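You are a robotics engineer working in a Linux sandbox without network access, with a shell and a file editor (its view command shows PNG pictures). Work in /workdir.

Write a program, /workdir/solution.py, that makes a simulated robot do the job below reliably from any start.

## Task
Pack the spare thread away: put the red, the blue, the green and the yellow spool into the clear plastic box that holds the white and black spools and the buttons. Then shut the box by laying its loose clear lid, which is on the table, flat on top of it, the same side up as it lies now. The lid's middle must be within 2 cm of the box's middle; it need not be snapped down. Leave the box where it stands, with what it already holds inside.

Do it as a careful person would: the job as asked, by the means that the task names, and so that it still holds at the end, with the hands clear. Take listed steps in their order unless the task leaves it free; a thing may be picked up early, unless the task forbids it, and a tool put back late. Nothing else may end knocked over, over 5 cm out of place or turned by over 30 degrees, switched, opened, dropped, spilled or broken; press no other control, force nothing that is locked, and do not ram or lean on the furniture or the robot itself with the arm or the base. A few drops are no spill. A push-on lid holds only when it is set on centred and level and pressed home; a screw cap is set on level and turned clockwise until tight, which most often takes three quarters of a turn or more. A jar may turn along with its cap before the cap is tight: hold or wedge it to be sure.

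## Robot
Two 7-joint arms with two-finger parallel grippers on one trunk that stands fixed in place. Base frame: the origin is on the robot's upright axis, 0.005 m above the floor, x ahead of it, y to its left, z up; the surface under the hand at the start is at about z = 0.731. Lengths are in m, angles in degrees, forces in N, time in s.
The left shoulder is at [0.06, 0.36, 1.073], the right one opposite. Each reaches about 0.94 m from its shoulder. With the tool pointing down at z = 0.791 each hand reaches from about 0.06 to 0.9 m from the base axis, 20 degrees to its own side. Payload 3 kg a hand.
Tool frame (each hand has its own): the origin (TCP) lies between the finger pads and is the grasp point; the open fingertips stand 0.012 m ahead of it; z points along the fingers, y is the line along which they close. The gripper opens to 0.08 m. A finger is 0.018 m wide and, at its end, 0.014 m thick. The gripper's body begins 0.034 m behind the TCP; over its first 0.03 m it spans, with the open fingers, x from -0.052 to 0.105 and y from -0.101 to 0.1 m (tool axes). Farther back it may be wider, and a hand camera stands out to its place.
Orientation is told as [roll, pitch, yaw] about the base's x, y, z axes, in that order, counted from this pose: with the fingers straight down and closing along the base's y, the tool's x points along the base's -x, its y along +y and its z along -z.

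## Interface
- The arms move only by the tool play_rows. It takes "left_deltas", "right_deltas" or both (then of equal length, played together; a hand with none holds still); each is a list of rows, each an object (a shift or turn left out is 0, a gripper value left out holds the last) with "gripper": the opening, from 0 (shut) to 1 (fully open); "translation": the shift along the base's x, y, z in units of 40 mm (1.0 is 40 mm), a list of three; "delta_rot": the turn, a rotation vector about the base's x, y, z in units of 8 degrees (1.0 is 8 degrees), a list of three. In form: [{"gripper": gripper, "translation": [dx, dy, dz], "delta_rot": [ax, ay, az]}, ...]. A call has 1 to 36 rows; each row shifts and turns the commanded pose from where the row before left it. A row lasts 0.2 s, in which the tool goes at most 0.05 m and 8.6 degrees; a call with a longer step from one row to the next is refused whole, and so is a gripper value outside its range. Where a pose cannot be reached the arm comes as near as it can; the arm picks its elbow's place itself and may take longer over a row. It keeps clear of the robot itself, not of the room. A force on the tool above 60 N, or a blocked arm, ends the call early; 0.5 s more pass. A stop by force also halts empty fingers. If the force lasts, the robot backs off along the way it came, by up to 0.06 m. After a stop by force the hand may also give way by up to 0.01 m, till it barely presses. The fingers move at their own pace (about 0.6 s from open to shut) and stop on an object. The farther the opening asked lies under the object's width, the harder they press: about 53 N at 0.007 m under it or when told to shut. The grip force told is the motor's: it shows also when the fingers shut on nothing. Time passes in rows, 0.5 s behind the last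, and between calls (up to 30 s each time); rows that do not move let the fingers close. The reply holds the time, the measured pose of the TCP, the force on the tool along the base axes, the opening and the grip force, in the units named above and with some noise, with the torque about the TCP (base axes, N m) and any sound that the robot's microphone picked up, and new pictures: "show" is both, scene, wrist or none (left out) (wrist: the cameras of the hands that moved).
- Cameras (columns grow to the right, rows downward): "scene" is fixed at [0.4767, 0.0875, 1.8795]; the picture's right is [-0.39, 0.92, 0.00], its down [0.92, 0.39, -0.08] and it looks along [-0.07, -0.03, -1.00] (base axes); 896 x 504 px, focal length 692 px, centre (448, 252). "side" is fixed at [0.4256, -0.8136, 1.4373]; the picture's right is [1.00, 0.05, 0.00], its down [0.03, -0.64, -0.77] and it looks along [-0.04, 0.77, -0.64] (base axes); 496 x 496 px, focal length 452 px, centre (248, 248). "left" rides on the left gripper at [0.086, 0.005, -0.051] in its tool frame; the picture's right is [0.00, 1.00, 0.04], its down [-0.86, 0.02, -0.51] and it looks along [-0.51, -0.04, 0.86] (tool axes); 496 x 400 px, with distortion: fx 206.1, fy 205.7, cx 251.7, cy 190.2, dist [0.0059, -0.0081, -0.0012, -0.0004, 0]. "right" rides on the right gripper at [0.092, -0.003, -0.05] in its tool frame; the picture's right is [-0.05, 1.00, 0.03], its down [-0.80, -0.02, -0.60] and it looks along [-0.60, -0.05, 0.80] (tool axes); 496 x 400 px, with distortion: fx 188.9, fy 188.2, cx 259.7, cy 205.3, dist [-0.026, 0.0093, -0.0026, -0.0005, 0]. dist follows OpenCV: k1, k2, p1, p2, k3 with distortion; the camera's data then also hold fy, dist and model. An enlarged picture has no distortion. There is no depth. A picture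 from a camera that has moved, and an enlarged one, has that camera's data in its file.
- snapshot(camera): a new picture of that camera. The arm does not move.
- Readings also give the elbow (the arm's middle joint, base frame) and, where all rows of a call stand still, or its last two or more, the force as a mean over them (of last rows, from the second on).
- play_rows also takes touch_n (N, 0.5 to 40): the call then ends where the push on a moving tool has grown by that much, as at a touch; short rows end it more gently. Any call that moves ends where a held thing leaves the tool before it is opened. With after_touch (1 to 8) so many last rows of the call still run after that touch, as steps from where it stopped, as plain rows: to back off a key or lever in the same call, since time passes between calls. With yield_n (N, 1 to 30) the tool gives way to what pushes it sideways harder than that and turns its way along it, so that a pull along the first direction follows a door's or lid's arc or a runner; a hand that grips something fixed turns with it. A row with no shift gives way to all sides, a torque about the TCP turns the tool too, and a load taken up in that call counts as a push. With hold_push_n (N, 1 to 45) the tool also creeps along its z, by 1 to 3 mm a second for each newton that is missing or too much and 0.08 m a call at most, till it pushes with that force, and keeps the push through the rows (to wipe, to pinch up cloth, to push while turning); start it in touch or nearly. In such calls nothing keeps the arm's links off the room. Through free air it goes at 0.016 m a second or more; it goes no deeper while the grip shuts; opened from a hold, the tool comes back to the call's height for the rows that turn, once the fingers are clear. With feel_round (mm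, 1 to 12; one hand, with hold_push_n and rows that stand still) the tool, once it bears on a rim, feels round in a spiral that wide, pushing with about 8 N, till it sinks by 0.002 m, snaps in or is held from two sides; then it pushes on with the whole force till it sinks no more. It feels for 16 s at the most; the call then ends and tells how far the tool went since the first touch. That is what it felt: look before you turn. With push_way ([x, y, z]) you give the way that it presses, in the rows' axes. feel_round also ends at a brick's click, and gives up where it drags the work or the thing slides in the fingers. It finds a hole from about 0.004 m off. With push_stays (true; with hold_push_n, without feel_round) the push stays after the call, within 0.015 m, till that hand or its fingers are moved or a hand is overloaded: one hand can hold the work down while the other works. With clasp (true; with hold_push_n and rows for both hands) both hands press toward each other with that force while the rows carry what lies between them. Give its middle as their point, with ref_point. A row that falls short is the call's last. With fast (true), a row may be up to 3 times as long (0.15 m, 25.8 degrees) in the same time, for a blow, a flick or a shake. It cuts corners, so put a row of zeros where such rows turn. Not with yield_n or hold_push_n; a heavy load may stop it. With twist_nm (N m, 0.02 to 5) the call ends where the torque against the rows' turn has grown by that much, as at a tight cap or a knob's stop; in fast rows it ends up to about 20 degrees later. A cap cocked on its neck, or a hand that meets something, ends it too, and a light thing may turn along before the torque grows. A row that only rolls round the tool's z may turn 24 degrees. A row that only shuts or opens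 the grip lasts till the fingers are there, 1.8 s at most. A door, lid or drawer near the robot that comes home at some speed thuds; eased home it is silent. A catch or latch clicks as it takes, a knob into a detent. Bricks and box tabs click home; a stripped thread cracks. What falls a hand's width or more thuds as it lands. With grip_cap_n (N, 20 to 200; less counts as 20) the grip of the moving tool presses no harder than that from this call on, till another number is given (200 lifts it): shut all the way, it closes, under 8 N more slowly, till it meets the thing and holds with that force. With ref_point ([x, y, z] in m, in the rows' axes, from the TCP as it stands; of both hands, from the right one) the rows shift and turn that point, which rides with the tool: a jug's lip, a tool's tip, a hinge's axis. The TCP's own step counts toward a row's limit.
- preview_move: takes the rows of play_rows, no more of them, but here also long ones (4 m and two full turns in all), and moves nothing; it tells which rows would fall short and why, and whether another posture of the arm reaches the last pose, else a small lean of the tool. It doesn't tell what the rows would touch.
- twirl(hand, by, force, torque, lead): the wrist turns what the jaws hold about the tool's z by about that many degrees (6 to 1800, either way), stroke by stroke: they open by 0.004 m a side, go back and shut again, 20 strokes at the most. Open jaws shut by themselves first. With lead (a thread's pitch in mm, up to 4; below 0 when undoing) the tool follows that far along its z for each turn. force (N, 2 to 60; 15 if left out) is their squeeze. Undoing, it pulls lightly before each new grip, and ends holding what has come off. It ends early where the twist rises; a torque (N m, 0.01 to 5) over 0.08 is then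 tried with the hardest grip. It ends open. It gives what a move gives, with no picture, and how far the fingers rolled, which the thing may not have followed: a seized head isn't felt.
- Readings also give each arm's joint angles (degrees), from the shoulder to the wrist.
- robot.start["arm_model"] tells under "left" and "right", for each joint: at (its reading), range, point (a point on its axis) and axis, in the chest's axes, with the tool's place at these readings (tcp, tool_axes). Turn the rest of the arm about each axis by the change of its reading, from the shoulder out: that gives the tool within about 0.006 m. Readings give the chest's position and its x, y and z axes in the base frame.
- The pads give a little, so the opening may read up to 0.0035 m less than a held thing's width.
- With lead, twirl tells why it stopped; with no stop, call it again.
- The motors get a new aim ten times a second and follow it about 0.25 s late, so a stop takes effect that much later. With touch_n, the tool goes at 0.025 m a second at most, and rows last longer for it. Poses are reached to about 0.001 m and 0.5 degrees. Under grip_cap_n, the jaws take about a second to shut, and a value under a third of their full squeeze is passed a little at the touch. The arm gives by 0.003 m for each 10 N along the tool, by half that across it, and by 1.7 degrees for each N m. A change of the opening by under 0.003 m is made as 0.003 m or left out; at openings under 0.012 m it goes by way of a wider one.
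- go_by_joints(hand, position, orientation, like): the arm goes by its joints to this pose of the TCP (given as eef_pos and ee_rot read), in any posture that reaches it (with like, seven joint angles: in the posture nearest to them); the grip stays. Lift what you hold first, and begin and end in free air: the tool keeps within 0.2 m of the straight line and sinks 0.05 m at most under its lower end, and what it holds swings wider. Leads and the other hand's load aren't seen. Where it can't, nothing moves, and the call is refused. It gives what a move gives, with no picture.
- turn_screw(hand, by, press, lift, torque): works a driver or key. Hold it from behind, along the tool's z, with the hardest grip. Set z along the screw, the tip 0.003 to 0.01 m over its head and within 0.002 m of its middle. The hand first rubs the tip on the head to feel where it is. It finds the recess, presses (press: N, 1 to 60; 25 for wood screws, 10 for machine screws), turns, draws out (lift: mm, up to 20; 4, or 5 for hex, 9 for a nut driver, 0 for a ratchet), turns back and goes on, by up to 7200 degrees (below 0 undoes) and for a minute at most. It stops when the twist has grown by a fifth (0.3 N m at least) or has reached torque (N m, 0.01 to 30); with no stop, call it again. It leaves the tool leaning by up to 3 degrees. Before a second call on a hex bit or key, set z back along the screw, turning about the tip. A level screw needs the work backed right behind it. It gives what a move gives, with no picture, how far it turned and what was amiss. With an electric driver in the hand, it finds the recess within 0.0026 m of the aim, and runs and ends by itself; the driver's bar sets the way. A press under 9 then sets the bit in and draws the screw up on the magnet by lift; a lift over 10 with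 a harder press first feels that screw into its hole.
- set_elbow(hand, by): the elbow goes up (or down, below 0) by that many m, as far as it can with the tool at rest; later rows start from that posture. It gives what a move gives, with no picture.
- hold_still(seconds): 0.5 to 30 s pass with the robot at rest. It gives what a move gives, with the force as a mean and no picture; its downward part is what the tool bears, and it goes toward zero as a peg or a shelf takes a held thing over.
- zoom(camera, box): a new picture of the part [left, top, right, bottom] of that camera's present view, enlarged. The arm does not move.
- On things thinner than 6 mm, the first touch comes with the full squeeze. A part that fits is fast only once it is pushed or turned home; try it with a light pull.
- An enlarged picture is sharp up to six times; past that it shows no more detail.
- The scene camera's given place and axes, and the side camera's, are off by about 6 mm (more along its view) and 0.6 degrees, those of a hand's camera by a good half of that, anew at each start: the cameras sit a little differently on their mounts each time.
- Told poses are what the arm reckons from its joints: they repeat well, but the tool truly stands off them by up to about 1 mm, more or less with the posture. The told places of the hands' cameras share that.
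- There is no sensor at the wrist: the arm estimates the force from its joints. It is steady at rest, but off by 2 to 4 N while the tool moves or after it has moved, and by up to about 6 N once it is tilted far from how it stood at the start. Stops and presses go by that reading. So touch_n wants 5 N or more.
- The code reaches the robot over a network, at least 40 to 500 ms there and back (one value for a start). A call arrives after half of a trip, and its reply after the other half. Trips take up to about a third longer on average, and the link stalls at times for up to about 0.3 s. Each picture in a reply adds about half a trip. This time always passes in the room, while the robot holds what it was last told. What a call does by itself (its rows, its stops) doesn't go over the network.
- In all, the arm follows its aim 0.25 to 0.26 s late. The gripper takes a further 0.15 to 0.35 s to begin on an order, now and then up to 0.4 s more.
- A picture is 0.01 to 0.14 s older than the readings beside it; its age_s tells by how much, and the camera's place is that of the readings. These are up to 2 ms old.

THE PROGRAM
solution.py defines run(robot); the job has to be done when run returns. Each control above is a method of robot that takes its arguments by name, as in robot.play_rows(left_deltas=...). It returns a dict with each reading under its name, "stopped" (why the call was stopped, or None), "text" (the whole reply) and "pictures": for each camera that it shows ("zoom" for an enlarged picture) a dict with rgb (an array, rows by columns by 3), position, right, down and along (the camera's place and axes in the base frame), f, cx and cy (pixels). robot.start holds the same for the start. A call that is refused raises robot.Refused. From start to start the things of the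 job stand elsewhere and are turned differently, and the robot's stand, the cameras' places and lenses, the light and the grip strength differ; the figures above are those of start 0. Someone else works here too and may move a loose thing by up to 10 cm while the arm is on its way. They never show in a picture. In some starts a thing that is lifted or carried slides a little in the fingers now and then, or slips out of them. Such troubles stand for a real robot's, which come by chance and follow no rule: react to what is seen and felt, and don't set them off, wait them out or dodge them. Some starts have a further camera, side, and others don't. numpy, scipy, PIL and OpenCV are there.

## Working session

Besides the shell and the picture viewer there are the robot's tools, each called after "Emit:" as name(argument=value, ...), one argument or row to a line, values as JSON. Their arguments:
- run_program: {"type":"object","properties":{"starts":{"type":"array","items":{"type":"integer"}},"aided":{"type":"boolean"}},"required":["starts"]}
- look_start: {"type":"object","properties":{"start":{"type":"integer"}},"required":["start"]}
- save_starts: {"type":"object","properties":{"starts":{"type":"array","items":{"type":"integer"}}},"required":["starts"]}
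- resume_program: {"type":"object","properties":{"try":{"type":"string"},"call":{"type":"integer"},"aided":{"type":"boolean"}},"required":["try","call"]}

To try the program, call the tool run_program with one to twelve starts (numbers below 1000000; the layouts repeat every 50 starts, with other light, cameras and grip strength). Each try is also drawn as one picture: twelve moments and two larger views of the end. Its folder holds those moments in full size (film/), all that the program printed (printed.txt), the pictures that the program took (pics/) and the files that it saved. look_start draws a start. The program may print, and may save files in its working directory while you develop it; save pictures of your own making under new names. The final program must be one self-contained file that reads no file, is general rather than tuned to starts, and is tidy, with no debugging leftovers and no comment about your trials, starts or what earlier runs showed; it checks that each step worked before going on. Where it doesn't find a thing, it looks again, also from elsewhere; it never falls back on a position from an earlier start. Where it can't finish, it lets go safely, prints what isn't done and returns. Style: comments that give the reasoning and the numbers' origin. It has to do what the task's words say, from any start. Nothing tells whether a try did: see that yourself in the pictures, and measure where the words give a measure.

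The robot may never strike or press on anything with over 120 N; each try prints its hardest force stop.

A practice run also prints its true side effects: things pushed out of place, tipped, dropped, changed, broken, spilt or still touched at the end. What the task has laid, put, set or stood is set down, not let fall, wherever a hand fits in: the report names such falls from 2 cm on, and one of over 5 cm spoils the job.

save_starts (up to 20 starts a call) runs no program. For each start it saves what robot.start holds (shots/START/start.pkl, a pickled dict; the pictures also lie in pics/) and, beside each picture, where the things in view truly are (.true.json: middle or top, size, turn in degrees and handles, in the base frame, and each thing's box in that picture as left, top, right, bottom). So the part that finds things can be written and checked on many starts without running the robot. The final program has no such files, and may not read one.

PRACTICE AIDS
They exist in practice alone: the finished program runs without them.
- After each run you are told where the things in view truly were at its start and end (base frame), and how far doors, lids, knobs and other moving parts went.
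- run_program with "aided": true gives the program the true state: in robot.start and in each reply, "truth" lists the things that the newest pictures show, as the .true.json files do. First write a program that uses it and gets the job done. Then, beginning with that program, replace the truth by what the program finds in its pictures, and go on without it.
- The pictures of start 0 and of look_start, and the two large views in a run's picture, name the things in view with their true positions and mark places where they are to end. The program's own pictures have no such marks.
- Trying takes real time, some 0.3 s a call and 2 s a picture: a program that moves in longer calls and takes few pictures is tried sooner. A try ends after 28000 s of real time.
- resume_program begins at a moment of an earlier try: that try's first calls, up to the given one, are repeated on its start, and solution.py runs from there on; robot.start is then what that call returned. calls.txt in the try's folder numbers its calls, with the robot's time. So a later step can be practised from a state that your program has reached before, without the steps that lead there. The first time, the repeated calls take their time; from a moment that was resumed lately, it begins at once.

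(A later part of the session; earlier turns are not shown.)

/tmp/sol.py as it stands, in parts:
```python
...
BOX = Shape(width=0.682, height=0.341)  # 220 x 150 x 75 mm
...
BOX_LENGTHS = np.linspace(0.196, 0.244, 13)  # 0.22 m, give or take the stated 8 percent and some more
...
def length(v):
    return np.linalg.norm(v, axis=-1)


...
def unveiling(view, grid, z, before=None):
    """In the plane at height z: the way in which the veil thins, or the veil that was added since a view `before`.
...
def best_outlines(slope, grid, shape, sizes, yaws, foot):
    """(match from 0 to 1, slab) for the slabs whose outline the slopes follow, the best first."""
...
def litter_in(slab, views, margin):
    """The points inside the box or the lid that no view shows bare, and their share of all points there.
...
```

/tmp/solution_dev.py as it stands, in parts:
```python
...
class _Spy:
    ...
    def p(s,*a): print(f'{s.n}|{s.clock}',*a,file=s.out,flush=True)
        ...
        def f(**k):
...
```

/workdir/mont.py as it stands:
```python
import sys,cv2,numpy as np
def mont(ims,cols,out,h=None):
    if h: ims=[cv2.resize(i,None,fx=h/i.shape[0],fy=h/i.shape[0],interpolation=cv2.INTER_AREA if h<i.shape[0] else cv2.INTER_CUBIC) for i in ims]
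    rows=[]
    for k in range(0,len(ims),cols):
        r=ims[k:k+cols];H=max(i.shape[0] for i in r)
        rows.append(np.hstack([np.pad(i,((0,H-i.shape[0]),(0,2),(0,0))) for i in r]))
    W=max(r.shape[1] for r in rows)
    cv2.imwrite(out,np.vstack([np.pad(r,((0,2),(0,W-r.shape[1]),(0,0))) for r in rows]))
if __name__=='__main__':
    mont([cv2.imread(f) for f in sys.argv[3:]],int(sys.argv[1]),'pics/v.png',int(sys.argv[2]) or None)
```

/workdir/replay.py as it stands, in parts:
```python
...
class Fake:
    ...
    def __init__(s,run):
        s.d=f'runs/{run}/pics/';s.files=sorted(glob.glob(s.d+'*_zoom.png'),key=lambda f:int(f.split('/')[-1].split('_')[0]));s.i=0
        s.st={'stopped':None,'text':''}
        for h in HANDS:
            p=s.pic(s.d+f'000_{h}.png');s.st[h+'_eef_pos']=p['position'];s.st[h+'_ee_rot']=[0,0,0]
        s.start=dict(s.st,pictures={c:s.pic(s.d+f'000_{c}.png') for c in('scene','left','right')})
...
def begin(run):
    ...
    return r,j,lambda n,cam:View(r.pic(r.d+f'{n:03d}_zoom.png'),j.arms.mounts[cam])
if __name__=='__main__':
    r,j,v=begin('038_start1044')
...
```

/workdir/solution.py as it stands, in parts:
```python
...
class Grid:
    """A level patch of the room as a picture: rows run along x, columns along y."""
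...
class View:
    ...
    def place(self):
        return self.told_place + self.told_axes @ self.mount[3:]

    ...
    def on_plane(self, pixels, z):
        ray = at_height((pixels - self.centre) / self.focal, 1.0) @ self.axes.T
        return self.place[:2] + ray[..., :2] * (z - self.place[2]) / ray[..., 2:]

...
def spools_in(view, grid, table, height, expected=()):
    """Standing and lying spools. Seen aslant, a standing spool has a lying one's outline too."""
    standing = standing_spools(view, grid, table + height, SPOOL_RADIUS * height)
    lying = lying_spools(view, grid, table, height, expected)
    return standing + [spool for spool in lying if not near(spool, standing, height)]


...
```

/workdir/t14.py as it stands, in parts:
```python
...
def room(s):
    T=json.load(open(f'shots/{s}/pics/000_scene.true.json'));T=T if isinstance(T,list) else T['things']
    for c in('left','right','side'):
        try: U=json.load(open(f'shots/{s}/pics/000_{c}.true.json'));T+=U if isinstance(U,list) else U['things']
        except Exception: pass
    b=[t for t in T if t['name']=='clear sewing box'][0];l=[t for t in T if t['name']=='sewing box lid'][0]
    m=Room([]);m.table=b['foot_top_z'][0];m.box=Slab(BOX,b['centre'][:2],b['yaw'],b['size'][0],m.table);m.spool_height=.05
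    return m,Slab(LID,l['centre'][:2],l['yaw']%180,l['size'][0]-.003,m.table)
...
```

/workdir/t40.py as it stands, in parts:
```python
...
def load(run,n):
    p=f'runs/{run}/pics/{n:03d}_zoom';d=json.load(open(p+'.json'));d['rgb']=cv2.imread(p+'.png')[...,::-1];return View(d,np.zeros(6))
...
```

Emit:
run_program(
  starts=[3021,4044,4000,4002,4004,4009,4014,4015,4024,4035,4037,4039],
)

```text
start 3021: the program ran to its end; ended at 564 s after 271 calls; force stops 0; side effects: none; picture: runs/051_start3021/film.png
truly, at the start (base frame, m): thread spool middle [0.412, 0.357, 0.76], turned -101.0 degrees; clear sewing box middle [0.51, -0.098, 0.772], turned -85.0 degrees; thread spool middle [0.432, 0.144, 0.76], turned 29.0 degrees; thread spool middle [0.408, 0.241, 0.76], turned 119.0 degrees; thread spool middle [0.561, 0.39, 0.76], turned -114.0 degrees; sewing box lid middle [0.42, -0.393, 0.74], turned -92.0 degrees; scrap circuit board middle [0.684, 0.375, 0.74], turned -86.0 degrees; thread spool middle [0.53, -0.096, 0.763], turned -85.0 degrees; scrap tray middle [0.688, 0.32, 0.75], turned -86.0 degrees; scrap circuit board middle [0.688, 0.321, 0.74], turned -86.0 degrees; thread spool middle [0.473, -0.062, 0.763], turned -85.0 degrees; coat button middle [0.528, -0.14, 0.741], turned -85.0 degrees; coat button middle [0.531, -0.172, 0.741], turned -85.0 degrees; scrap circuit board middle [0.692, 0.267, 0.74], turned -86.0 degrees; coat button middle [0.485, -0.143, 0.741], turned -85.0 degrees; coat button middle [0.487, -0.175, 0.741], turned -85.0 degrees
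truly, at the end (base frame, m): thread spool middle [0.51, -0.027, 0.763], turned -152.0 degrees; clear sewing box middle [0.509, -0.097, 0.772], turned -85.0 degrees; thread spool middle [0.55, -0.045, 0.763], turned -61.0 degrees; thread spool middle [0.517, -0.062, 0.763], turned 150.0 degrees; thread spool middle [0.489, -0.115, 0.763], turned -94.0 degrees; sewing box lid middle [0.509, -0.097, 0.809], turned -85.0 degrees; pen middle [0.126, 0.864, 0.924], turned 8.0 degrees
truly, parts that move: multimeter dial turns from 0 (shut) to 100 (open) degrees: 0 at the start, 0 to 0 on the way, 0 at the end; kitchen scale tare button slides from 0 (shut) to 2 (open) mm: -0 at the start, -0 to -0 on the way, -0 at the end; sim card drawer slides from 0 (shut) to 97 (open) mm: 0 at the start, 0 to 0 on the way, 0 at the end
Looking again: the green spool isn't where it was seen

start 4044: the program ran to its end; ended at 441 s after 226 calls; force stops 0; side effects: none; picture: runs/051_start4044/film.png
truly, at the start (base frame, m): thread spool middle [0.55, 0.185, 0.767], turned 50.0 degrees; clear sewing box middle [0.63, -0.075, 0.779], turned 70.0 degrees; thread spool middle [0.622, 0.359, 0.767], turned -10.0 degrees; thread spool middle [0.615, 0.317, 0.767], turned -73.0 degrees; thread spool middle [0.69, 0.23, 0.767], turned -145.0 degrees; sewing box lid middle [0.641, -0.41, 0.747], turned -83.0 degrees; thread spool middle [0.649, -0.122, 0.771], turned 70.0 degrees; thread spool middle [0.611, -0.068, 0.771], turned 70.0 degrees; coat button middle [0.672, -0.043, 0.748], turned 70.0 degrees; coat button middle [0.631, -0.029, 0.748], turned 70.0 degrees; coat button middle [0.682, -0.013, 0.748], turned 70.0 degrees; coat button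 middle [0.641, 0.001, 0.748], turned 70.0 degrees; scrap circuit board middle [0.784, 0.367, 0.748], turned -76.0 degrees; scrap tray middle [0.797, 0.313, 0.757], turned -76.0 degrees; scrap circuit board middle [0.797, 0.314, 0.748], turned -76.0 degrees; scrap circuit board middle [0.81, 0.262, 0.748], turned -76.0 degrees
truly, at the end (base frame, m): thread spool middle [0.605, -0.103, 0.771], turned 60.0 degrees; clear sewing box middle [0.631, -0.075, 0.779], turned 71.0 degrees; thread spool middle [0.605, -0.02, 0.771], turned 10.0 degrees; thread spool middle [0.598, -0.137, 0.771], turned -123.0 degrees; thread spool middle [0.649, -0.062, 0.771], turned -95.0 degrees; sewing box lid middle [0.632, -0.072, 0.817], turned -109.0 degrees
truly, parts that move: kitchen scale tare button slides from 0 (shut) to 2 (open) mm: -0 at the start, -0 to -0 on the way, -0 at the end; multimeter dial turns from 0 (shut) to 100 (open) degrees: 0 at the start, 0 to 0 on the way, 0 at the end

start 4000: the program ran to its end; ended at 442 s after 227 calls; force stops 0; side effects: none; picture: runs/051_start4000/film.png
truly, at the start (base frame, m): thread spool middle [0.442, 0.45, 0.756], turned -69.0 degrees; clear sewing box middle [0.488, 0.099, 0.767], turned -87.0 degrees; thread spool middle [0.351, 0.429, 0.756], turned 15.0 degrees; thread spool middle [0.36, 0.21, 0.756], turned 68.0 degrees; thread spool middle [0.538, 0.345, 0.756], turned -36.0 degrees; sewing box lid middle [0.395, -0.355, 0.735], turned -87.0 degrees; coat button middle [0.462, 0.022, 0.736], turned -87.0 degrees; coat button middle [0.461, 0.054, 0.736], turned -87.0 degrees; coat button middle [0.506, 0.024, 0.736], turned -87.0 degrees; thread spool middle [0.507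, 0.1, 0.76], turned -87.0 degrees; thread spool middle [0.452, 0.136, 0.76], turned -87.0 degrees; coat button middle [0.504, 0.056, 0.736], turned -87.0 degrees; scrap circuit board middle [0.668, 0.409, 0.736], turned -103.0 degrees; scrap tray middle [0.656, 0.355, 0.745], turned -103.0 degrees; scrap circuit board middle [0.656, 0.356, 0.736], turned -103.0 degrees; scrap circuit board middle [0.644, 0.303, 0.736], turned -103.0 degrees
truly, at the end (base frame, m): thread spool middle [0.501, 0.136, 0.76], turned -89.0 degrees; clear sewing box middle [0.488, 0.1, 0.767], turned -87.0 degrees; thread spool middle [0.491, 0.168, 0.76], turned -55.0 degrees; thread spool middle [0.533, 0.055, 0.76], turned 107.0 degrees; thread spool middle [0.461, 0.086, 0.76], turned -15.0 degrees; sewing box lid middle [0.488, 0.1, 0.804], turned -87.0 degrees
truly, parts that move: kitchen scale tare button slides from 0 (shut) to 2 (open) mm: -0 at the start, -0 to -0 on the way, -0 at the end; sim card drawer slides from 0 (shut) to 97 (open) mm: 0 at the start, 0 to 0 on the way, 0 at the end; multimeter dial turns from 0 (shut) to 100 (open) degrees: 0 at the start, 0 to 0 on the way, 0 at the end

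start 4002: the program ran to its end; ended at 406 s after 223 calls; force stops 0; side effects: none; picture: runs/051_start4002/film.png
truly, at the start (base frame, m): thread spool middle [0.507, 0.375, 0.84], turned 39.0 degrees; clear sewing box middle [0.474, 0.058, 0.852], turned -178.0 degrees; thread spool middle [0.522, 0.5, 0.84], turned -149.0 degrees; thread spool middle [0.544, 0.444, 0.84], turned 38.0 degrees; thread spool middle [0.422, 0.313, 0.84], turned 61.0 degrees; sewing box lid middle [0.346, -0.378, 0.817], turned -96.0 degrees; thread spool middle [0.475, 0.036, 0.844], turned -178.0 degrees; thread spool middle [0.516, 0.097, 0.844], turned -178.0 degrees; coat button middle [0.427, 0.04, 0.818], turned -178.0 degrees; coat button middle [0.391, 0.039, 0.818], turned -178.0 degrees; coat button middle [0.425, 0.088, 0.818], turned -178.0 degrees; coat button middle [0.39, 0.087, 0.818], turned -178.0 degrees; scrap circuit board middle [0.712, 0.439, 0.818], turned -77.0 degrees; scrap tray middle [0.725, 0.38, 0.828], turned -77.0 degrees; scrap circuit board middle [0.725, 0.381, 0.818], turned -77.0 degrees; flat screwdriver middle [0.695, 0.106, 0.818], turned 6.0 degrees
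truly, at the end (base frame, m): thread spool middle [0.458, 0.076, 0.844], turned 48.0 degrees; clear sewing box middle [0.474, 0.057, 0.852], turned -178.0 degrees; thread spool middle [0.529, 0.013, 0.844], turned 162.0 degrees; thread spool middle [0.421, 0.008, 0.844], turned -12.0 degrees; thread spool middle [0.536, 0.048, 0.844], turned 82.0 degrees; sewing box lid middle [0.474, 0.057, 0.894], turned 2.0 degrees
truly, parts that move: kitchen scale tare button slides from 0 (shut) to 2 (open) mm: -0 at the start, -0 to -0 on the way, -0 at the end; multimeter dial turns from 0 (shut) to 100 (open) degrees: 0 at the start, 0 to 0 on the way, 0 at the end

start 4004: the program ran to its end; ended at 417 s after 223 calls; force stops 0; side effects: none; picture: runs/051_start4004/film.png
truly, at the start (base frame, m): thread spool middle [0.392, 0.115, 0.758], turned -75.0 degrees; clear sewing box middle [0.491, 0.098, 0.77], turned -94.0 degrees; thread spool middle [0.368, 0.365, 0.758], turned -7.0 degrees; thread spool middle [0.376, 0.226, 0.758], turned -77.0 degrees; thread spool middle [0.462, 0.298, 0.758], turned -105.0 degrees; sewing box lid middle [0.353, -0.371, 0.738], turned -94.0 degrees; lid middle [0.805, -0.146, 0.847], turned -62.0 degrees; small steel dish middle [0.656, -0.135, 0.748], turned -82.0 degrees; cleaning brush middle [0.688, -0.045, 0.742], turned 6.0 degrees; coat button middle [0.5, 0.023, 0.739], turned -94.0 degrees; cross-head screwdriver middle [0.686, 0.005, 0.739], turned 7.0 degrees; black test lead plug middle [0.63, -0.317, 0.77], turned -94.0 degrees; coat button middle [0.457, 0.026, 0.739], turned -94.0 degrees; coat button middle [0.502, 0.054, 0.739], turned -94.0 degrees; star screwdriver middle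 [0.67, 0.036, 0.739], turned -3.0 degrees; thread spool middle [0.51, 0.097, 0.762], turned -94.0 degrees
truly, at the end (base frame, m): thread spool middle [0.479, 0.04, 0.762], turned -127.0 degrees; clear sewing box middle [0.491, 0.098, 0.77], turned -94.0 degrees; thread spool middle [0.503, 0.164, 0.762], turned -67.0 degrees; thread spool middle [0.537, 0.14, 0.762], turned -18.0 degrees; thread spool middle [0.463, 0.087, 0.762], turned -75.0 degrees; sewing box lid middle [0.491, 0.099, 0.807], turned -94.0 degrees; pen middle [0.105, 0.953, 0.92], turned -44.0 degrees; repair ticket middle [-0.037, 0.92, 0.916], turned -4.0 degrees
truly, parts that move: kitchen scale tare button slides from 0 (shut) to 2 (open) mm: -0 at the start, -0 to -0 on the way, -0 at the end; multimeter dial turns from 0 (shut) to 100 (open) degrees: 0 at the start, 0 to 0 on the way, 0 at the end

start 4009: the program ran to its end; ended at 411 s after 224 calls; force stops 0; side effects: none; picture: runs/051_start4009/film.png
truly, at the start (base frame, m): thread spool middle [0.424, 0.485, 0.851], turned -105.0 degrees; clear sewing box middle [0.504, 0.101, 0.864], turned -112.0 degrees; thread spool middle [0.381, 0.304, 0.851], turned -160.0 degrees; thread spool middle [0.444, 0.36, 0.851], turned 32.0 degrees; thread spool middle [0.543, 0.416, 0.851], turned 29.0 degrees; sewing box lid middle [0.413, -0.391, 0.828], turned -91.0 degrees; thread spool middle [0.524, 0.093, 0.856], turned -112.0 degrees; thread spool middle [0.485, 0.155, 0.856], turned -112.0 degrees; coat button middle [0.501, 0.05, 0.829], turned -112.0 degrees; coat button middle [0.488, 0.017, 0.829], turned -112.0 degrees; coat button middle [0.456, 0.068, 0.829], turned -112.0 degrees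; coat button middle [0.443, 0.035, 0.829], turned -112.0 degrees; cleaning brush middle [0.698, 0.002, 0.832], turned -4.0 degrees; scrap circuit board middle [0.66, 0.41, 0.829], turned -38.0 degrees; cross-head screwdriver middle [0.744, 0.046, 0.829], turned -6.0 degrees
truly, at the end (base frame, m): thread spool middle [0.48, 0.106, 0.856], turned -134.0 degrees; clear sewing box middle [0.504, 0.101, 0.864], turned -112.0 degrees; thread spool middle [0.543, 0.171, 0.856], turned 150.0 degrees; thread spool middle [0.531, 0.035, 0.856], turned 51.0 degrees; thread spool middle [0.57, 0.133, 0.856], turned 48.0 degrees; sewing box lid middle [0.503, 0.101, 0.905], turned -111.0 degrees; pen middle [0.072, 1.071, 1.034], turned -24.0 degrees
truly, parts that move: multimeter dial turns from 0 (shut) to 100 (open) degrees: 0 at the start, 0 to 0 on the way, 0 at the end

start 4014: the program ran to its end; ended at 442 s after 221 calls; force stops 0; side effects: none; picture: runs/051_start4014/film.png
truly, at the start (base frame, m): thread spool middle [0.479, 0.352, 0.822], turned 53.0 degrees; clear sewing box middle [0.453, 0.052, 0.834], turned -48.0 degrees; thread spool middle [0.415, 0.497, 0.822], turned -31.0 degrees; thread spool middle [0.428, 0.231, 0.822], turned 133.0 degrees; thread spool middle [0.403, 0.405, 0.822], turned 26.0 degrees; sewing box lid middle [0.391, -0.396, 0.799], turned -90.0 degrees; thread spool middle [0.469, 0.065, 0.826], turned -48.0 degrees; thread spool middle [0.399, 0.058, 0.826], turned -48.0 degrees; coat button middle [0.496, 0.027, 0.8], turned -48.0 degrees; coat button middle [0.461, -0.004, 0.8], turned -48.0 degrees; coat button middle [0.519, 0.001, 0.8], turned -48.0 degrees; coat button middle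 [0.484, -0.03, 0.8], turned -48.0 degrees; star screwdriver middle [0.697, 0.062, 0.8], turned -3.0 degrees; cross-head screwdriver middle [0.7, 0.023, 0.8], turned 5.0 degrees; plastic pry tool middle [0.653, 0.138, 0.797], turned 16.0 degrees; flat screwdriver middle [0.703, 0.099, 0.8], turned 4.0 degrees
truly, at the end (base frame, m): thread spool middle [0.522, 0.045, 0.826], turned -46.0 degrees; clear sewing box middle [0.452, 0.052, 0.834], turned -48.0 degrees; thread spool middle [0.45, 0.028, 0.826], turned -91.0 degrees; thread spool middle [0.451, 0.123, 0.826], turned 71.0 degrees; thread spool middle [0.41, 0.11, 0.826], turned -4.0 degrees; sewing box lid middle [0.452, 0.053, 0.873], turned -48.0 degrees
truly, parts that move: kitchen scale tare button slides from 0 (shut) to 2 (open) mm: -0 at the start, -0 to -0 on the way, -0 at the end; multimeter dial turns from 0 (shut) to 100 (open) degrees: 0 at the start, 0 to 0 on the way, 0 at the end

start 4015: the program ran to its end; ended at 445 s after 222 calls; force stops 0; side effects: none; picture: runs/051_start4015/film.png
truly, at the start (base frame, m): thread spool middle [0.481, 0.364, 0.757], turned 55.0 degrees; clear sewing box middle [0.533, 0.152, 0.768], turned 37.0 degrees; thread spool middle [0.65, 0.371, 0.757], turned -49.0 degrees; thread spool middle [0.557, 0.493, 0.757], turned 111.0 degrees; thread spool middle [0.5, 0.433, 0.757], turned -142.0 degrees; sewing box lid middle [0.427, -0.329, 0.736], turned -96.0 degrees; thread spool middle [0.522, 0.102, 0.761], turned 37.0 degrees; thread spool middle [0.521, 0.167, 0.761], turned 37.0 degrees; coat button middle [0.584, 0.155, 0.738], turned 37.0 degrees; coat button middle [0.61, 0.174, 0.738], turned 37.0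 degrees; coat button middle [0.558, 0.189, 0.738], turned 37.0 degrees; cross-head screwdriver middle [0.775, 0.036, 0.737], turned 5.0 degrees; star screwdriver middle [0.763, 0.066, 0.737], turned -5.0 degrees; flat screwdriver middle [0.766, 0.093, 0.737], turned -2.0 degrees; coat button middle [0.584, 0.208, 0.738], turned 37.0 degrees; cleaning brush middle [0.796, -0.03, 0.74], turned 12.0 degrees
truly, at the end (base frame, m): thread spool middle [0.476, 0.118, 0.761], turned 125.0 degrees; clear sewing box middle [0.532, 0.152, 0.768], turned 37.0 degrees; thread spool middle [0.469, 0.16, 0.761], turned -49.0 degrees; thread spool middle [0.543, 0.216, 0.761], turned 81.0 degrees; thread spool middle [0.552, 0.154, 0.761], turned -143.0 degrees; sewing box lid middle [0.532, 0.152, 0.805], turned -143.0 degrees; pen middle [0.28, 0.997, 0.919], turned 1.0 degrees; repair ticket middle [0.063, 1.011, 0.915], turned -58.0 degrees
truly, parts that move: multimeter dial turns from 0 (shut) to 100 (open) degrees: 0 at the start, 0 to 0 on the way, 0 at the end

start 4024: the program ran to its end; ended at 432 s after 223 calls; force stops 0; side effects: none; picture: runs/051_start4024/film.png
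truly, at the start (base frame, m): thread spool middle [0.425, 0.403, 0.73], turned 120.0 degrees; clear sewing box middle [0.591, 0.22, 0.742], turned -98.0 degrees; thread spool middle [0.422, 0.246, 0.73], turned -82.0 degrees; thread spool middle [0.568, 0.469, 0.73], turned 156.0 degrees; thread spool middle [0.444, 0.494, 0.73], turned -68.0 degrees; sewing box lid middle [0.456, -0.273, 0.711], turned -91.0 degrees; coat button middle [0.553, 0.151, 0.712], turned -98.0 degrees; coat button middle [0.557, 0.182, 0.712], turned -98.0 degrees; coat button middle [0.595, 0.145, 0.712], turned -98.0 degrees; thread spool middle [0.61, 0.217, 0.734], turned -98.0 degrees; coat button middle [0.599, 0.176, 0.712], turned -98.0 degrees; thread spool middle [0.564, 0.262, 0.734], turned -98.0 degrees; cross-head screwdriver middle [0.747, 0.11, 0.712], turned -3.0 degrees; cleaning brush middle [0.74, 0.048, 0.715], turned 13.0 degrees; star screwdriver middle [0.745, 0.146, 0.712], turned 0.0 degrees; flat screwdriver middle [0.775, 0.179, 0.712], turned 7.0 degrees
truly, at the end (base frame, m): thread spool middle [0.601, 0.285, 0.734], turned 50.0 degrees; clear sewing box middle [0.589, 0.219, 0.742], turned -97.0 degrees; thread spool middle [0.607, 0.252, 0.734], turned -111.0 degrees; thread spool middle [0.566, 0.21, 0.734], turned 158.0 degrees; thread spool middle [0.627, 0.168, 0.734], turned -57.0 degrees; sewing box lid middle [0.589, 0.218, 0.779], turned -97.0 degrees
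truly, parts that move: multimeter dial turns from 0 (shut) to 100 (open) degrees: 0 at the start, 0 to 0 on the way, 0 at the end; soldering station switch turns from 0 (shut) to 16 (open) degrees: -0 at the start, -0 to -0 on the way, -0 at the end

start 4035: the program ran to its end; ended at 513 s after 222 calls; force stops 0; side effects: none; picture: runs/051_start4035/film.png
truly, at the start (base frame, m): thread spool middle [0.445, 0.2, 0.826], turned -29.0 degrees; clear sewing box middle [0.557, 0.186, 0.837], turned -87.0 degrees; thread spool middle [0.599, 0.435, 0.826], turned -142.0 degrees; thread spool middle [0.442, 0.467, 0.826], turned 124.0 degrees; thread spool middle [0.505, 0.5, 0.826], turned 9.0 degrees; sewing box lid middle [0.467, -0.338, 0.803], turned -87.0 degrees; coat button middle [0.529, 0.104, 0.804], turned -87.0 degrees; coat button middle [0.576, 0.106, 0.804], turned -87.0 degrees; coat button middle [0.528, 0.138, 0.804], turned -87.0 degrees; thread spool middle [0.577, 0.187, 0.83], turned -87.0 degrees; coat button middle [0.574, 0.141, 0.804], turned -87.0 degrees; thread spool middle [0.518, 0.226, 0.83], turned -87.0 degrees; cleaning brush middle [0.736, 0.034, 0.807], turned 19.0 degrees; star screwdriver middle [0.759, 0.142, 0.804], turned 4.0 degrees; flat screwdriver middle [0.757, 0.171, 0.804], turned 7.0 degrees
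truly, at the end (base frame, m): thread spool middle [0.604, 0.137, 0.83], turned -31.0 degrees; clear sewing box middle [0.557, 0.186, 0.837], turned -87.0 degrees; thread spool middle [0.6, 0.241, 0.83], turned -105.0 degrees; thread spool middle [0.566, 0.249, 0.83], turned 35.0 degrees; thread spool middle [0.532, 0.172, 0.83], turned 9.0 degrees; sewing box lid middle [0.556, 0.189, 0.878], turned -87.0 degrees
truly, parts that move: multimeter dial turns from 0 (shut) to 100 (open) degrees: 0 at the start, 0 to 0 on the way, 0 at the end; kitchen scale tare button slides from 0 (shut) to 2 (open) mm: -0 at the start, -0 to -0 on the way, -0 at the end

start 4037: the program ran to its end; ended at 396 s after 228 calls; force stops 0; side effects: none; picture: runs/051_start4037/film.png
truly, at the start (base frame, m): thread spool middle [0.331, 0.475, 0.821], turned -174.0 degrees; clear sewing box middle [0.447, 0.229, 0.833], turned 32.0 degrees; thread spool middle [0.39, 0.434, 0.821], turned 131.0 degrees; thread spool middle [0.447, 0.402, 0.821], turned 151.0 degrees; thread spool middle [0.466, 0.487, 0.821], turned -131.0 degrees; sewing box lid middle [0.443, -0.307, 0.799], turned -85.0 degrees; thread spool middle [0.436, 0.246, 0.825], turned 32.0 degrees; thread spool middle [0.431, 0.175, 0.825], turned 32.0 degrees; coat button middle [0.478, 0.267, 0.8], turned 32.0 degrees; coat button middle [0.508, 0.286, 0.8], turned 32.0 degrees; coat button middle [0.504, 0.227, 0.8], turned 32.0 degrees; coat button middle [0.533, 0.246, 0.8], turned 32.0 degrees; scrap circuit board middle [0.604, 0.538, 0.799], turned -53.0 degrees; scrap tray middle [0.64, 0.49, 0.81], turned -53.0 degrees; scrap circuit board middle [0.639, 0.491, 0.799],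 turned -53.0 degrees; scrap circuit board middle [0.674, 0.444, 0.799], turned -53.0 degrees
truly, at the end (base frame, m): thread spool middle [0.375, 0.244, 0.825], turned 156.0 degrees; clear sewing box middle [0.446, 0.228, 0.833], turned 32.0 degrees; thread spool middle [0.387, 0.209, 0.825], turned 160.0 degrees; thread spool middle [0.457, 0.209, 0.825], turned 110.0 degrees; thread spool middle [0.465, 0.297, 0.825], turned -161.0 degrees; sewing box lid middle [0.447, 0.228, 0.874], turned -148.0 degrees; pen middle [-0.008, 1.01, 0.999], turned -34.0 degrees
truly, parts that move: multimeter dial turns from 0 (shut) to 100 (open) degrees: 0 at the start, 0 to 0 on the way, 0 at the end

start 4039: the program ran to its end; ended at 408 s after 220 calls; force stops 0; side effects: none; picture: runs/051_start4039/film.png
truly, at the start (base frame, m): thread spool middle [0.439, 0.545, 0.729], turned -47.0 degrees; clear sewing box middle [0.504, 0.241, 0.74], turned -85.0 degrees; thread spool middle [0.399, 0.252, 0.729], turned -140.0 degrees; thread spool middle [0.474, 0.411, 0.729], turned -119.0 degrees; thread spool middle [0.54, 0.428, 0.729], turned -66.0 degrees; sewing box lid middle [0.447, -0.229, 0.709], turned -85.0 degrees; thread spool middle [0.468, 0.275, 0.733], turned -85.0 degrees; thread spool middle [0.523, 0.243, 0.733], turned -85.0 degrees; coat button middle [0.481, 0.197, 0.71], turned -85.0 degrees; coat button middle [0.522, 0.201, 0.71], turned -85.0 degrees; coat button middle [0.484, 0.167, 0.71], turned -85.0 degrees; coat button middle [0.525, 0.171, 0.71], turned -85.0 degrees; scrap tray middle [0.631, 0.495, 0.719], turned -65.0 degrees; scrap circuit board middle [0.631, 0.496, 0.71], turned -65.0 degrees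; scrap circuit board middle [0.609, 0.543, 0.71], turned -65.0 degrees; scrap circuit board middle [0.652, 0.448, 0.71], turned -65.0 degrees
truly, at the end (base frame, m): thread spool middle [0.503, 0.309, 0.733], turned -120.0 degrees; clear sewing box middle [0.506, 0.243, 0.74], turned -84.0 degrees; thread spool middle [0.504, 0.173, 0.733], turned 161.0 degrees; thread spool middle [0.496, 0.217, 0.733], turned -149.0 degrees; thread spool middle [0.511, 0.275, 0.733], turned -35.0 degrees; sewing box lid middle [0.506, 0.243, 0.775], turned -85.0 degrees
truly, parts that move: sim card drawer slides from 0 (shut) to 93 (open) mm: 0 at the start, 0 to 0 on the way, 0 at the end; multimeter dial turns from 0 (shut) to 100 (open) degrees: 0 at the start, 0 to 0 on the way, 0 at the end; heat dial turns from 0 (shut) to 100 (open) degrees: 0 at the start, 0 to 0 on the way, 0 at the end; soldering station switch turns from 0 (shut) to 16 (open) degrees: -0 at the start, -0 to -0 on the way, -0 at the end; kitchen scale tare button slides from 0 (shut) to 2 (open) mm: -0 at the start, -0 to -0 on the way, -0 at the end
```

```bash
cd /workdir && cp solution.py good_051.py && rm -rf src_bak9 && cp -r src src_bak9; sed -n 54,200p runs/051_start3021/calls.txt | awk '{printf "%s:%s ",$1,substr($4,1,1)}'; echo; cat > t53.py <<'E'
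from replay import *
r,j,v=begin('051_start3021')
nums=[int(f.split('/')[-1].split('_')[0]) for f in r.files]
for n in nums[r.i:]:
    w=v(n,'left')
    if n>240:break
    c=w.on_plane(np.array(w.rgb.shape[1::-1])/2,j.room.table+.025)
    print(n,w.place.round(2),c.round(2),[(s.colour,s.xy.round(3).tolist(),s.axis) for s in spools_in(w,Grid(c,.13,.001),j.room.table,j.room.spool_height) if s.colour])
E
python t53.py
```

```text
54:g 55:z 56:z 57:g 58:p 59:p 60:p 61:h 62:z 63:p 64:h 65:z 66:p 67:p 68:p 69:p 70:p 71:p 72:h 73:z 74:p 75:p 76:p 77:p 78:p 79:g 80:h 81:z 82:g 83:h 84:z 85:g 86:p 87:p 88:p 89:h 90:z 91:p 92:h 93:z 94:p 95:p 96:p 97:p 98:p 99:p 100:h 101:z 102:p 103:p 104:p 105:p 106:p 107:g 108:h 109:z 110:g 111:h 112:z 113:g 114:p 115:p 116:p 117:h 118:z 119:p 120:g 121:z 122:g 123:h 124:z 125:g 126:h 127:z 128:g 129:h 130:z 131:g 132:h 133:z 134:g 135:z 136:z 137:g 138:p 139:p 140:p 141:h 142:z 143:p 144:h 145:z 146:p 147:p 148:p 149:p 150:p 151:p 152:h 153:z 154:p 155:p 156:p 157:p 158:p 159:g 160:g 161:h 162:z 163:g 164:h 165:z 166:g 167:g 168:p 169:p 170:p 171:h 172:z 173:p 174:h 175:z 176:p 177:p 178:p 179:p 180:p 181:p 182:h 183:z 184:p 185:p 186:p 187:p 188:p 189:g 190:g 191:h 192:z 193:g 194:h 195:z 196:g 197:z 198:g 199:h 200:z 
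cal (np.float64(0.7355974319466966), [91, 51, 83, 45, 90, 52, 92, 46, 28, 106, 23, 95, 30, 94, 25, 77])
{'scene': [0.3, -0.05, 0.43, -4.31, -2.29, 16.16], 'left': [0.25, -0.13, -0.25, -0.7, 0.89, -0.02], 'right': [-0.33, -0.03, -0.37, -1.12, -0.39, 3.17]}
[ 0.51006823 -0.09595853] 94.63603216952207 0.21213218396157524 0.8079345066775937 0.04915400575927753 [Spool(colour=None, xy=array([ 0.47366297, -0.06113748]), axis=None), Spool(colour=None, xy=array([ 0.53006823, -0.09545853]), axis=None)]
71 [ 0.2  -0.33  2.21] [0.51 0.34] [('green', [0.406, 0.239], None), ('red', [0.408, 0.356], None), ('yellow', [0.559, 0.391], None)]
72 [ 0.2  -0.33  2.21] [ 0.51 -0.02] []
80 [0.35 0.42 0.92] [0.4  0.37] [('red', [0.411, 0.358], None)]
83 [0.35 0.42 0.86] [0.4  0.37] [('red', [0.411, 0.358], None)]
93 [0.52 0.07 0.92] [ 0.51 -0.08] []
103 [ 0.49 -0.06  1.09] [ 0.52 -0.11] [('red', [0.511, -0.026], None)]
106 [ 0.54 -0.14  1.09] [ 0.5  -0.08] [('red', [0.51, -0.026], None)]
113 [0.49 0.45 0.92] [0.55 0.4 ] [('yellow', [0.561, 0.391], None)]
116 [0.49 0.45 0.86] [0.55 0.4 ] [('yellow', [0.561, 0.391], None)]
126 [ 0.4  -0.08  0.92] [ 0.47 -0.07] [('red', [0.513, -0.026], None)]
136 [ 0.49 -0.06  1.09] [ 0.52 -0.11] [('yellow', [0.49, -0.115], None), ('red', [0.511, -0.026], None)]
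139 [ 0.54 -0.13  1.09] [ 0.5  -0.09] [('yellow', [0.49, -0.114], None), ('red', [0.51, -0.025], None)]
146 [0.61 0.43 0.92] [0.66 0.37] []
149 [ 0.2  -0.33  2.21] [0.38 0.04] [('blue', [0.431, 0.142], None)]
153 [0.67 0.36 1.09] [0.72 0.32] []
156 [0.74 0.31 1.09] [0.69 0.34] []
159 [ 0.51 -0.05  1.09] [ 0.52 -0.11] [('yellow', [0.49, -0.115], None), ('red', [0.51, -0.026], None)]
163 [ 0.53 -0.14  1.09] [ 0.51 -0.08] [('yellow', [0.49, -0.114], None), ('red', [0.51, -0.026], None)]
165 [ 0.2  -0.33  2.21] [0.51 0.34] [('green', [0.405, 0.239], None)]
166 [ 0.2  -0.33  2.21] [ 0.51 -0.02] [('yellow', [0.493, -0.119], None), ('red', [0.513, -0.03], None)]
173 [0.43 0.16 0.92] [0.41 0.22] [('green', [0.409, 0.24], None)]
176 [0.43 0.16 0.86] [0.42 0.21] [('green', [0.408, 0.242], None)]
185 [ 0.58 -0.12  0.91] [ 0.5  -0.08] [('yellow', [0.487, -0.115], None), ('red', [0.509, -0.025], None)]
195 [ 0.49 -0.06  1.09] [ 0.51 -0.11] [('yellow', [0.49, -0.115], None), ('red', [0.511, -0.026], None), ('green', [0.519, -0.062], None)]
199 [ 0.54 -0.13  1.09] [ 0.5  -0.08] [('yellow', [0.489, -0.114], None), ('red', [0.51, -0.025], None), ('green', [0.518, -0.061], None)]
207 [0.45 0.06 0.92] [0.44 0.12] [('blue', [0.433, 0.143], None)]
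210 [0.45 0.06 0.86] [0.44 0.12] [('blue', [0.432, 0.145], None)]
219 [ 0.46 -0.06  0.91] [ 0.57 -0.06] [('yellow', [0.489, -0.117], None), ('red', [0.51, -0.026], None), ('green', [0.518, -0.063], None)]
229 [ 0.49 -0.06  1.09] [ 0.51 -0.11] [('yellow', [0.49, -0.115], None), ('red', [0.511, -0.026], None), ('green', [0.519, -0.062], None), ('blue', [0.552, -0.044], None)]
232 [ 0.53 -0.14  1.09] [ 0.5  -0.09] [('yellow', [0.49, -0.114], None), ('red', [0.51, -0.026], None), ('green', [0.518, -0.061], None), ('blue', [0.551, -0.043], None)]
235 [ 0.2  -0.33  2.21] [0.38 0.04] []
238 [ 0.45 -0.43  1.04] [ 0.4 -0.4] []
```

```bash
cd /workdir && cat > t54.py <<'E'
from replay import *
r,j,v=begin('051_start3021')
for n,y in ((71,.36),(72,0),(165,.36),(166,0)):
    w=v(n,'scene')
    print(n,[(s.colour,s.xy.round(3).tolist(),s.axis) for s in spools_in(w,Grid((.52,y),.3,.001),j.room.table,j.room.spool_height) if s.colour])
for n in (113,116):
    print(n,[(s.colour,s.xy.round(3).tolist(),s.axis) for s in spools_in(v(n,'left'),Grid((.561,.391),.13,.001),j.room.table,j.room.spool_height) if s.colour])
E
python t54.py; python mont.py 2 600 runs/051_start3021/pics/071_zoom.png runs/051_start3021/pics/113_zoom.png
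```

```text
cal (np.float64(0.7355974319466966), [91, 51, 83, 45, 90, 52, 92, 46, 28, 106, 23, 95, 30, 94, 25, 77])
{'scene': [0.3, -0.05, 0.43, -4.31, -2.29, 16.16], 'left': [0.25, -0.13, -0.25, -0.7, 0.89, -0.02], 'right': [-0.33, -0.03, -0.37, -1.12, -0.39, 3.17]}
[ 0.51006823 -0.09595853] 94.63603216952207 0.21213218396157524 0.8079345066775937 0.04915400575927753 [Spool(colour=None, xy=array([ 0.47366297, -0.06113748]), axis=None), Spool(colour=None, xy=array([ 0.53006823, -0.09545853]), axis=None)]
71 [('green', [0.408, 0.241], None), ('red', [0.412, 0.357], None), ('blue', [0.432, 0.144], None), ('yellow', [0.562, 0.39], None), ('green', [0.673, 0.362], None)]
72 [('green', [0.408, 0.241], None), ('blue', [0.432, 0.144], None)]
165 [('green', [0.408, 0.241], None), ('blue', [0.432, 0.144], None)]
166 [('green', [0.408, 0.241], None), ('blue', [0.432, 0.144], None), ('yellow', [0.491, -0.114], None), ('red', [0.511, -0.026], None)]
113 [('yellow', [0.561, 0.391], None)]
116 [('yellow', [0.561, 0.391], None)]
```

View /workdir/pics/v.png

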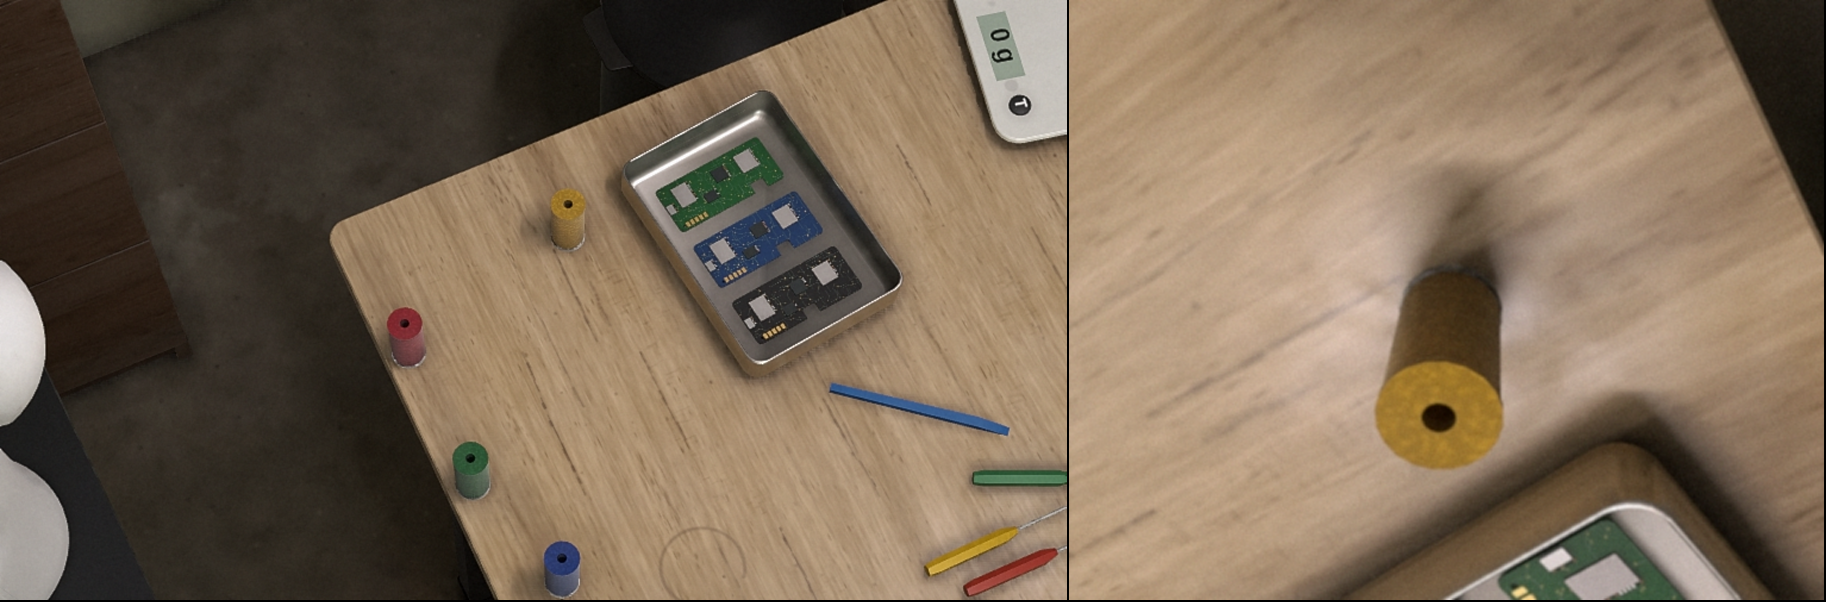

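```bash
cd /workdir && cat > t55.py <<'E'
from replay import *
from multiprocessing import Pool
import io,contextlib
def f(run):
    out=[]
    bo=S.best_outlines;ct=S.clear_thing_near
    def c(guess,views,sizes):
        def b(*a):
            r=list(islice(bo(*a),1));out.append((guess.centre.round(2).tolist(),round(float(r[0][0]),2) if r else 0));return iter(r)
        S.best_outlines=b
        try: return ct(guess,views,sizes)
        finally: S.best_outlines=bo
    S.clear_thing_near=c
    with contextlib.redirect_stdout(io.StringIO()):
        try: begin(run)
        except Exception as e: out.append(repr(e))
    S.clear_thing_near=ct
    return run,out
if __name__=='__main__':
    runs=[p.split('/')[1] for n in ('045','047','051') for p in sorted(glob.glob(f'runs/{n}_*'))]
    for r in Pool(2).map(f,runs): print(*r)
E
python t55.py
```

```text
045_start2003 [([0.42, 0.03], 0.99)]
045_start2006 [([0.41, -0.01], 0.96)]
045_start2012 [([0.43, 0.06], 0.96)]
045_start2017 [([0.47, 0.02], 0.98)]
045_start2018 [([0.67, 0.08], 0.98)]
045_start2019 [([0.45, 0.14], 0.99)]
045_start2021 [([0.51, -0.09], 0.98)]
045_start2025 [([0.51, 0.27], 0.98)]
045_start2031 [([0.54, -0.07], 0.98)]
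045_start2032 [([0.55, -0.08], 0.97)]
045_start2043 [([0.52, -0.05], 0.98)]
045_start2044 [([0.63, -0.07], 0.99)]
047_start3001 [([0.48, -0.06], 0.99)]
047_start3007 [([0.45, -0.05], 0.98)]
047_start3008 [([0.43, -0.07], 0.98)]
047_start3011 [([0.55, -0.03], 0.97)]
047_start3018 [([0.67, 0.08], 0.98)]
047_start3020 [([0.51, 0.01], 0.96)]
047_start3021 [([0.7, 0.33], 0.68), ([0.5, -0.1], 0.98)]
047_start3023 [([0.47, 0.22], 0.97)]
047_start3032 [([0.55, -0.08], 0.98)]
047_start3041 [([0.47, 0.02], 0.98)]
047_start3043 [([0.53, -0.05], 0.99)]
047_start3044 [([0.63, -0.07], 0.99)]
051_start3021 [([0.7, 0.33], 0.7), ([0.5, -0.1], 0.98)]
051_start4000 [([0.49, 0.1], 0.98)]
051_start4002 [([0.48, 0.06], 0.98)]
051_start4004 [([0.49, 0.1], 0.99)]
051_start4009 [([0.5, 0.1], 0.96)]
051_start4014 [([0.45, 0.05], 0.98)]
051_start4015 [([0.53, 0.15], 0.97)]
051_start4024 [([0.59, 0.22], 0.96)]
051_start4035 [([0.55, 0.19], 0.98)]
051_start4037 [([0.44, 0.22], 0.98)]
051_start4039 [([0.51, 0.24], 0.95)]
051_start4044 [([0.63, -0.07], 0.99)]
```

```bash
cd /workdir && cat > t56.py <<'E'
from replay import *
from multiprocessing import Pool
import io,contextlib
def stats(guess,views):
    grid = Grid(guess.centre, 0.16, 0.0015)
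    slope = np.mean([unveiling(view, grid, guess.foot) for view in views], 0)
    m,s=next(best_outlines(slope, grid, BOX, BOX_LENGTHS, guess.yaw + np.arange(-9, 10, 1.5), guess.foot))
    return round(float(m),2),round(float(litter_in(s,views,.014)[1]),2)
def f(run):
    out=[];ct=S.clear_thing_near
    def c(guess,views,sizes):
        out.append(stats(guess,views));return ct(guess,views,sizes)
    S.clear_thing_near=c
    with contextlib.redirect_stdout(io.StringIO()):
        try: r,j,v=begin(run)
        except Exception as e: return run,repr(e)
        finally: S.clear_thing_near=ct
    nums=[int(f.split('/')[-1].split('_')[0]) for f in r.files]
    p0=j.open_box[2][0].told_place;k=0
    for i in range(r.i,len(nums)-2):
        d=json.load(open(r.files[i][:-3]+'json'))
        if length(np.array(d['position'])-p0)<.03 and k<4:
            k+=1
            if k>=3: out.append(stats(j.room.box,[v(nums[i],'left'),v(nums[i+1],'left')]))
    return run,out
if __name__=='__main__':
    runs=[p.split('/')[1] for n in ('034','038','045','047','051') for p in sorted(glob.glob(f'runs/{n}_*'))]
    for r in Pool(2).map(f,runs): print(*r)
E
python t56.py
```

```text
034_start40 [(0.99, 0.16), (0.99, 0.32), (0.98, 0.41)]
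034_start41 [(0.98, 0.22), (0.98, 0.4), (0.99, 0.46)]
034_start42 [(0.98, 0.18), (0.98, 0.38), (0.98, 0.47)]
034_start43 [(0.98, 0.2), (0.96, 0.38), (0.92, 0.42)]
034_start44 [(0.98, 0.18), (0.96, 0.37), (0.95, 0.42)]
034_start45 [(0.99, 0.19), (0.98, 0.35), (0.97, 0.38)]
034_start46 [(0.99, 0.19), (0.99, 0.36), (0.99, 0.42)]
034_start47 [(0.97, 0.17), (0.96, 0.3), (0.94, 0.36)]
034_start48 [(0.99, 0.18), (0.97, 0.36), (0.97, 0.39)]
034_start49 [(0.99, 0.19), (0.99, 0.35), (0.99, 0.4)]
038_start1006 [(0.98, 0.16), (0.94, 0.31), (0.9, 0.36)]
038_start1013 [(0.99, 0.17), (0.99, 0.33), (0.98, 0.37)]
038_start1018 [(0.99, 0.18), (0.96, 0.38), (0.96, 0.43)]
038_start1021 [(0.99, 0.2), (0.99, 0.35), (0.99, 0.41)]
038_start1027 [(0.98, 0.19), (0.98, 0.37), (0.98, 0.42)]
038_start1031 [(0.98, 0.18), (0.95, 0.26), (0.96, 0.3)]
038_start1032 [(0.97, 0.18), (0.95, 0.32), (0.95, 0.35)]
038_start1036 [(0.91, 0.17), (0.88, 0.35), (0.87, 0.42)]
038_start1043 [(0.97, 0.2), (0.97, 0.37), (0.97, 0.43)]
038_start1044 [(0.98, 0.19), (0.99, 0.31), (0.99, 0.36)]
038_start1046 [(0.98, 0.21), (0.96, 0.4), (0.97, 0.46)]
038_start1049 [(0.98, 0.18), (0.98, 0.33), (0.98, 0.37)]
045_start2003 [(0.99, 0.17), (0.98, 0.31), (0.95, 0.36)]
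045_start2006 [(0.96, 0.18), (0.94, 0.32), (0.95, 0.38)]
045_start2012 [(0.96, 0.18), (0.97, 0.33), (0.96, 0.39)]
045_start2017 [(0.98, 0.17), (0.98, 0.32), (0.98, 0.38)]
045_start2018 [(0.98, 0.18), (0.96, 0.39), (0.96, 0.43)]
045_start2019 [(0.99, 0.22), (0.97, 0.39), (0.97, 0.45)]
045_start2021 [(0.98, 0.2), (0.94, 0.39), (0.94, 0.44)]
045_start2025 [(0.98, 0.16), (0.97, 0.31), (0.97, 0.36)]
045_start2031 [(0.98, 0.19), (0.98, 0.3), (0.96, 0.34)]
045_start2032 [(0.97, 0.19), (0.94, 0.36), (0.94, 0.4)]
045_start2043 [(0.98, 0.19), (0.98, 0.39), (0.98, 0.46)]
045_start2044 [(0.99, 0.19), (0.98, 0.36), (0.98, 0.44)]
047_start3001 [(0.99, 0.18), (0.97, 0.3), (0.97, 0.36)]
047_start3007 [(0.98, 0.18), (0.99, 0.3), (0.98, 0.36)]
047_start3008 [(0.98, 0.17), (0.96, 0.3), (0.96, 0.34)]
047_start3011 [(0.97, 0.18), (0.97, 0.34), (0.97, 0.4)]
047_start3018 [(0.98, 0.18), (0.97, 0.33), (0.97, 0.39)]
047_start3020 [(0.96, 0.2), (0.96, 0.4), (0.97, 0.46)]
047_start3021 [(0.68, 0.75), (0.98, 0.19), (0.99, 0.37), (0.98, 0.45)]
047_start3023 [(0.97, 0.16), (0.98, 0.31), (0.97, 0.35)]
047_start3032 [(0.98, 0.17), (0.95, 0.31), (0.91, 0.36)]
047_start3041 [(0.98, 0.22), (0.99, 0.4), (0.99, 0.46)]
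047_start3043 [(0.99, 0.18), (0.98, 0.35), (0.98, 0.42)]
047_start3044 [(0.99, 0.18), (0.99, 0.37), (0.99, 0.44)]
051_start3021 [(0.7, 0.74), (0.98, 0.19), (0.98, 0.38), (0.98, 0.46)]
051_start4000 [(0.98, 0.2), (0.98, 0.37), (0.96, 0.45)]
051_start4002 [(0.98, 0.17), (0.98, 0.29), (0.97, 0.34)]
051_start4004 [(0.99, 0.17), (0.97, 0.33), (0.97, 0.37)]
051_start4009 [(0.96, 0.18), (0.97, 0.31), (0.93, 0.35)]
051_start4014 [(0.98, 0.16), (0.98, 0.32), (0.98, 0.38)]
051_start4015 [(0.97, 0.18), (0.96, 0.29), (0.96, 0.33)]
051_start4024 [(0.96, 0.19), (0.93, 0.36), (0.93, 0.43)]
051_start4035 [(0.98, 0.16), (0.98, 0.29), (0.97, 0.32)]
051_start4037 [(0.98, 0.16), (0.97, 0.3), (0.93, 0.32)]
051_start4039 [(0.95, 0.17), (0.98, 0.36), (0.98, 0.4)]
051_start4044 [(0.99, 0.17), (0.99, 0.37), (0.99, 0.44)]
```

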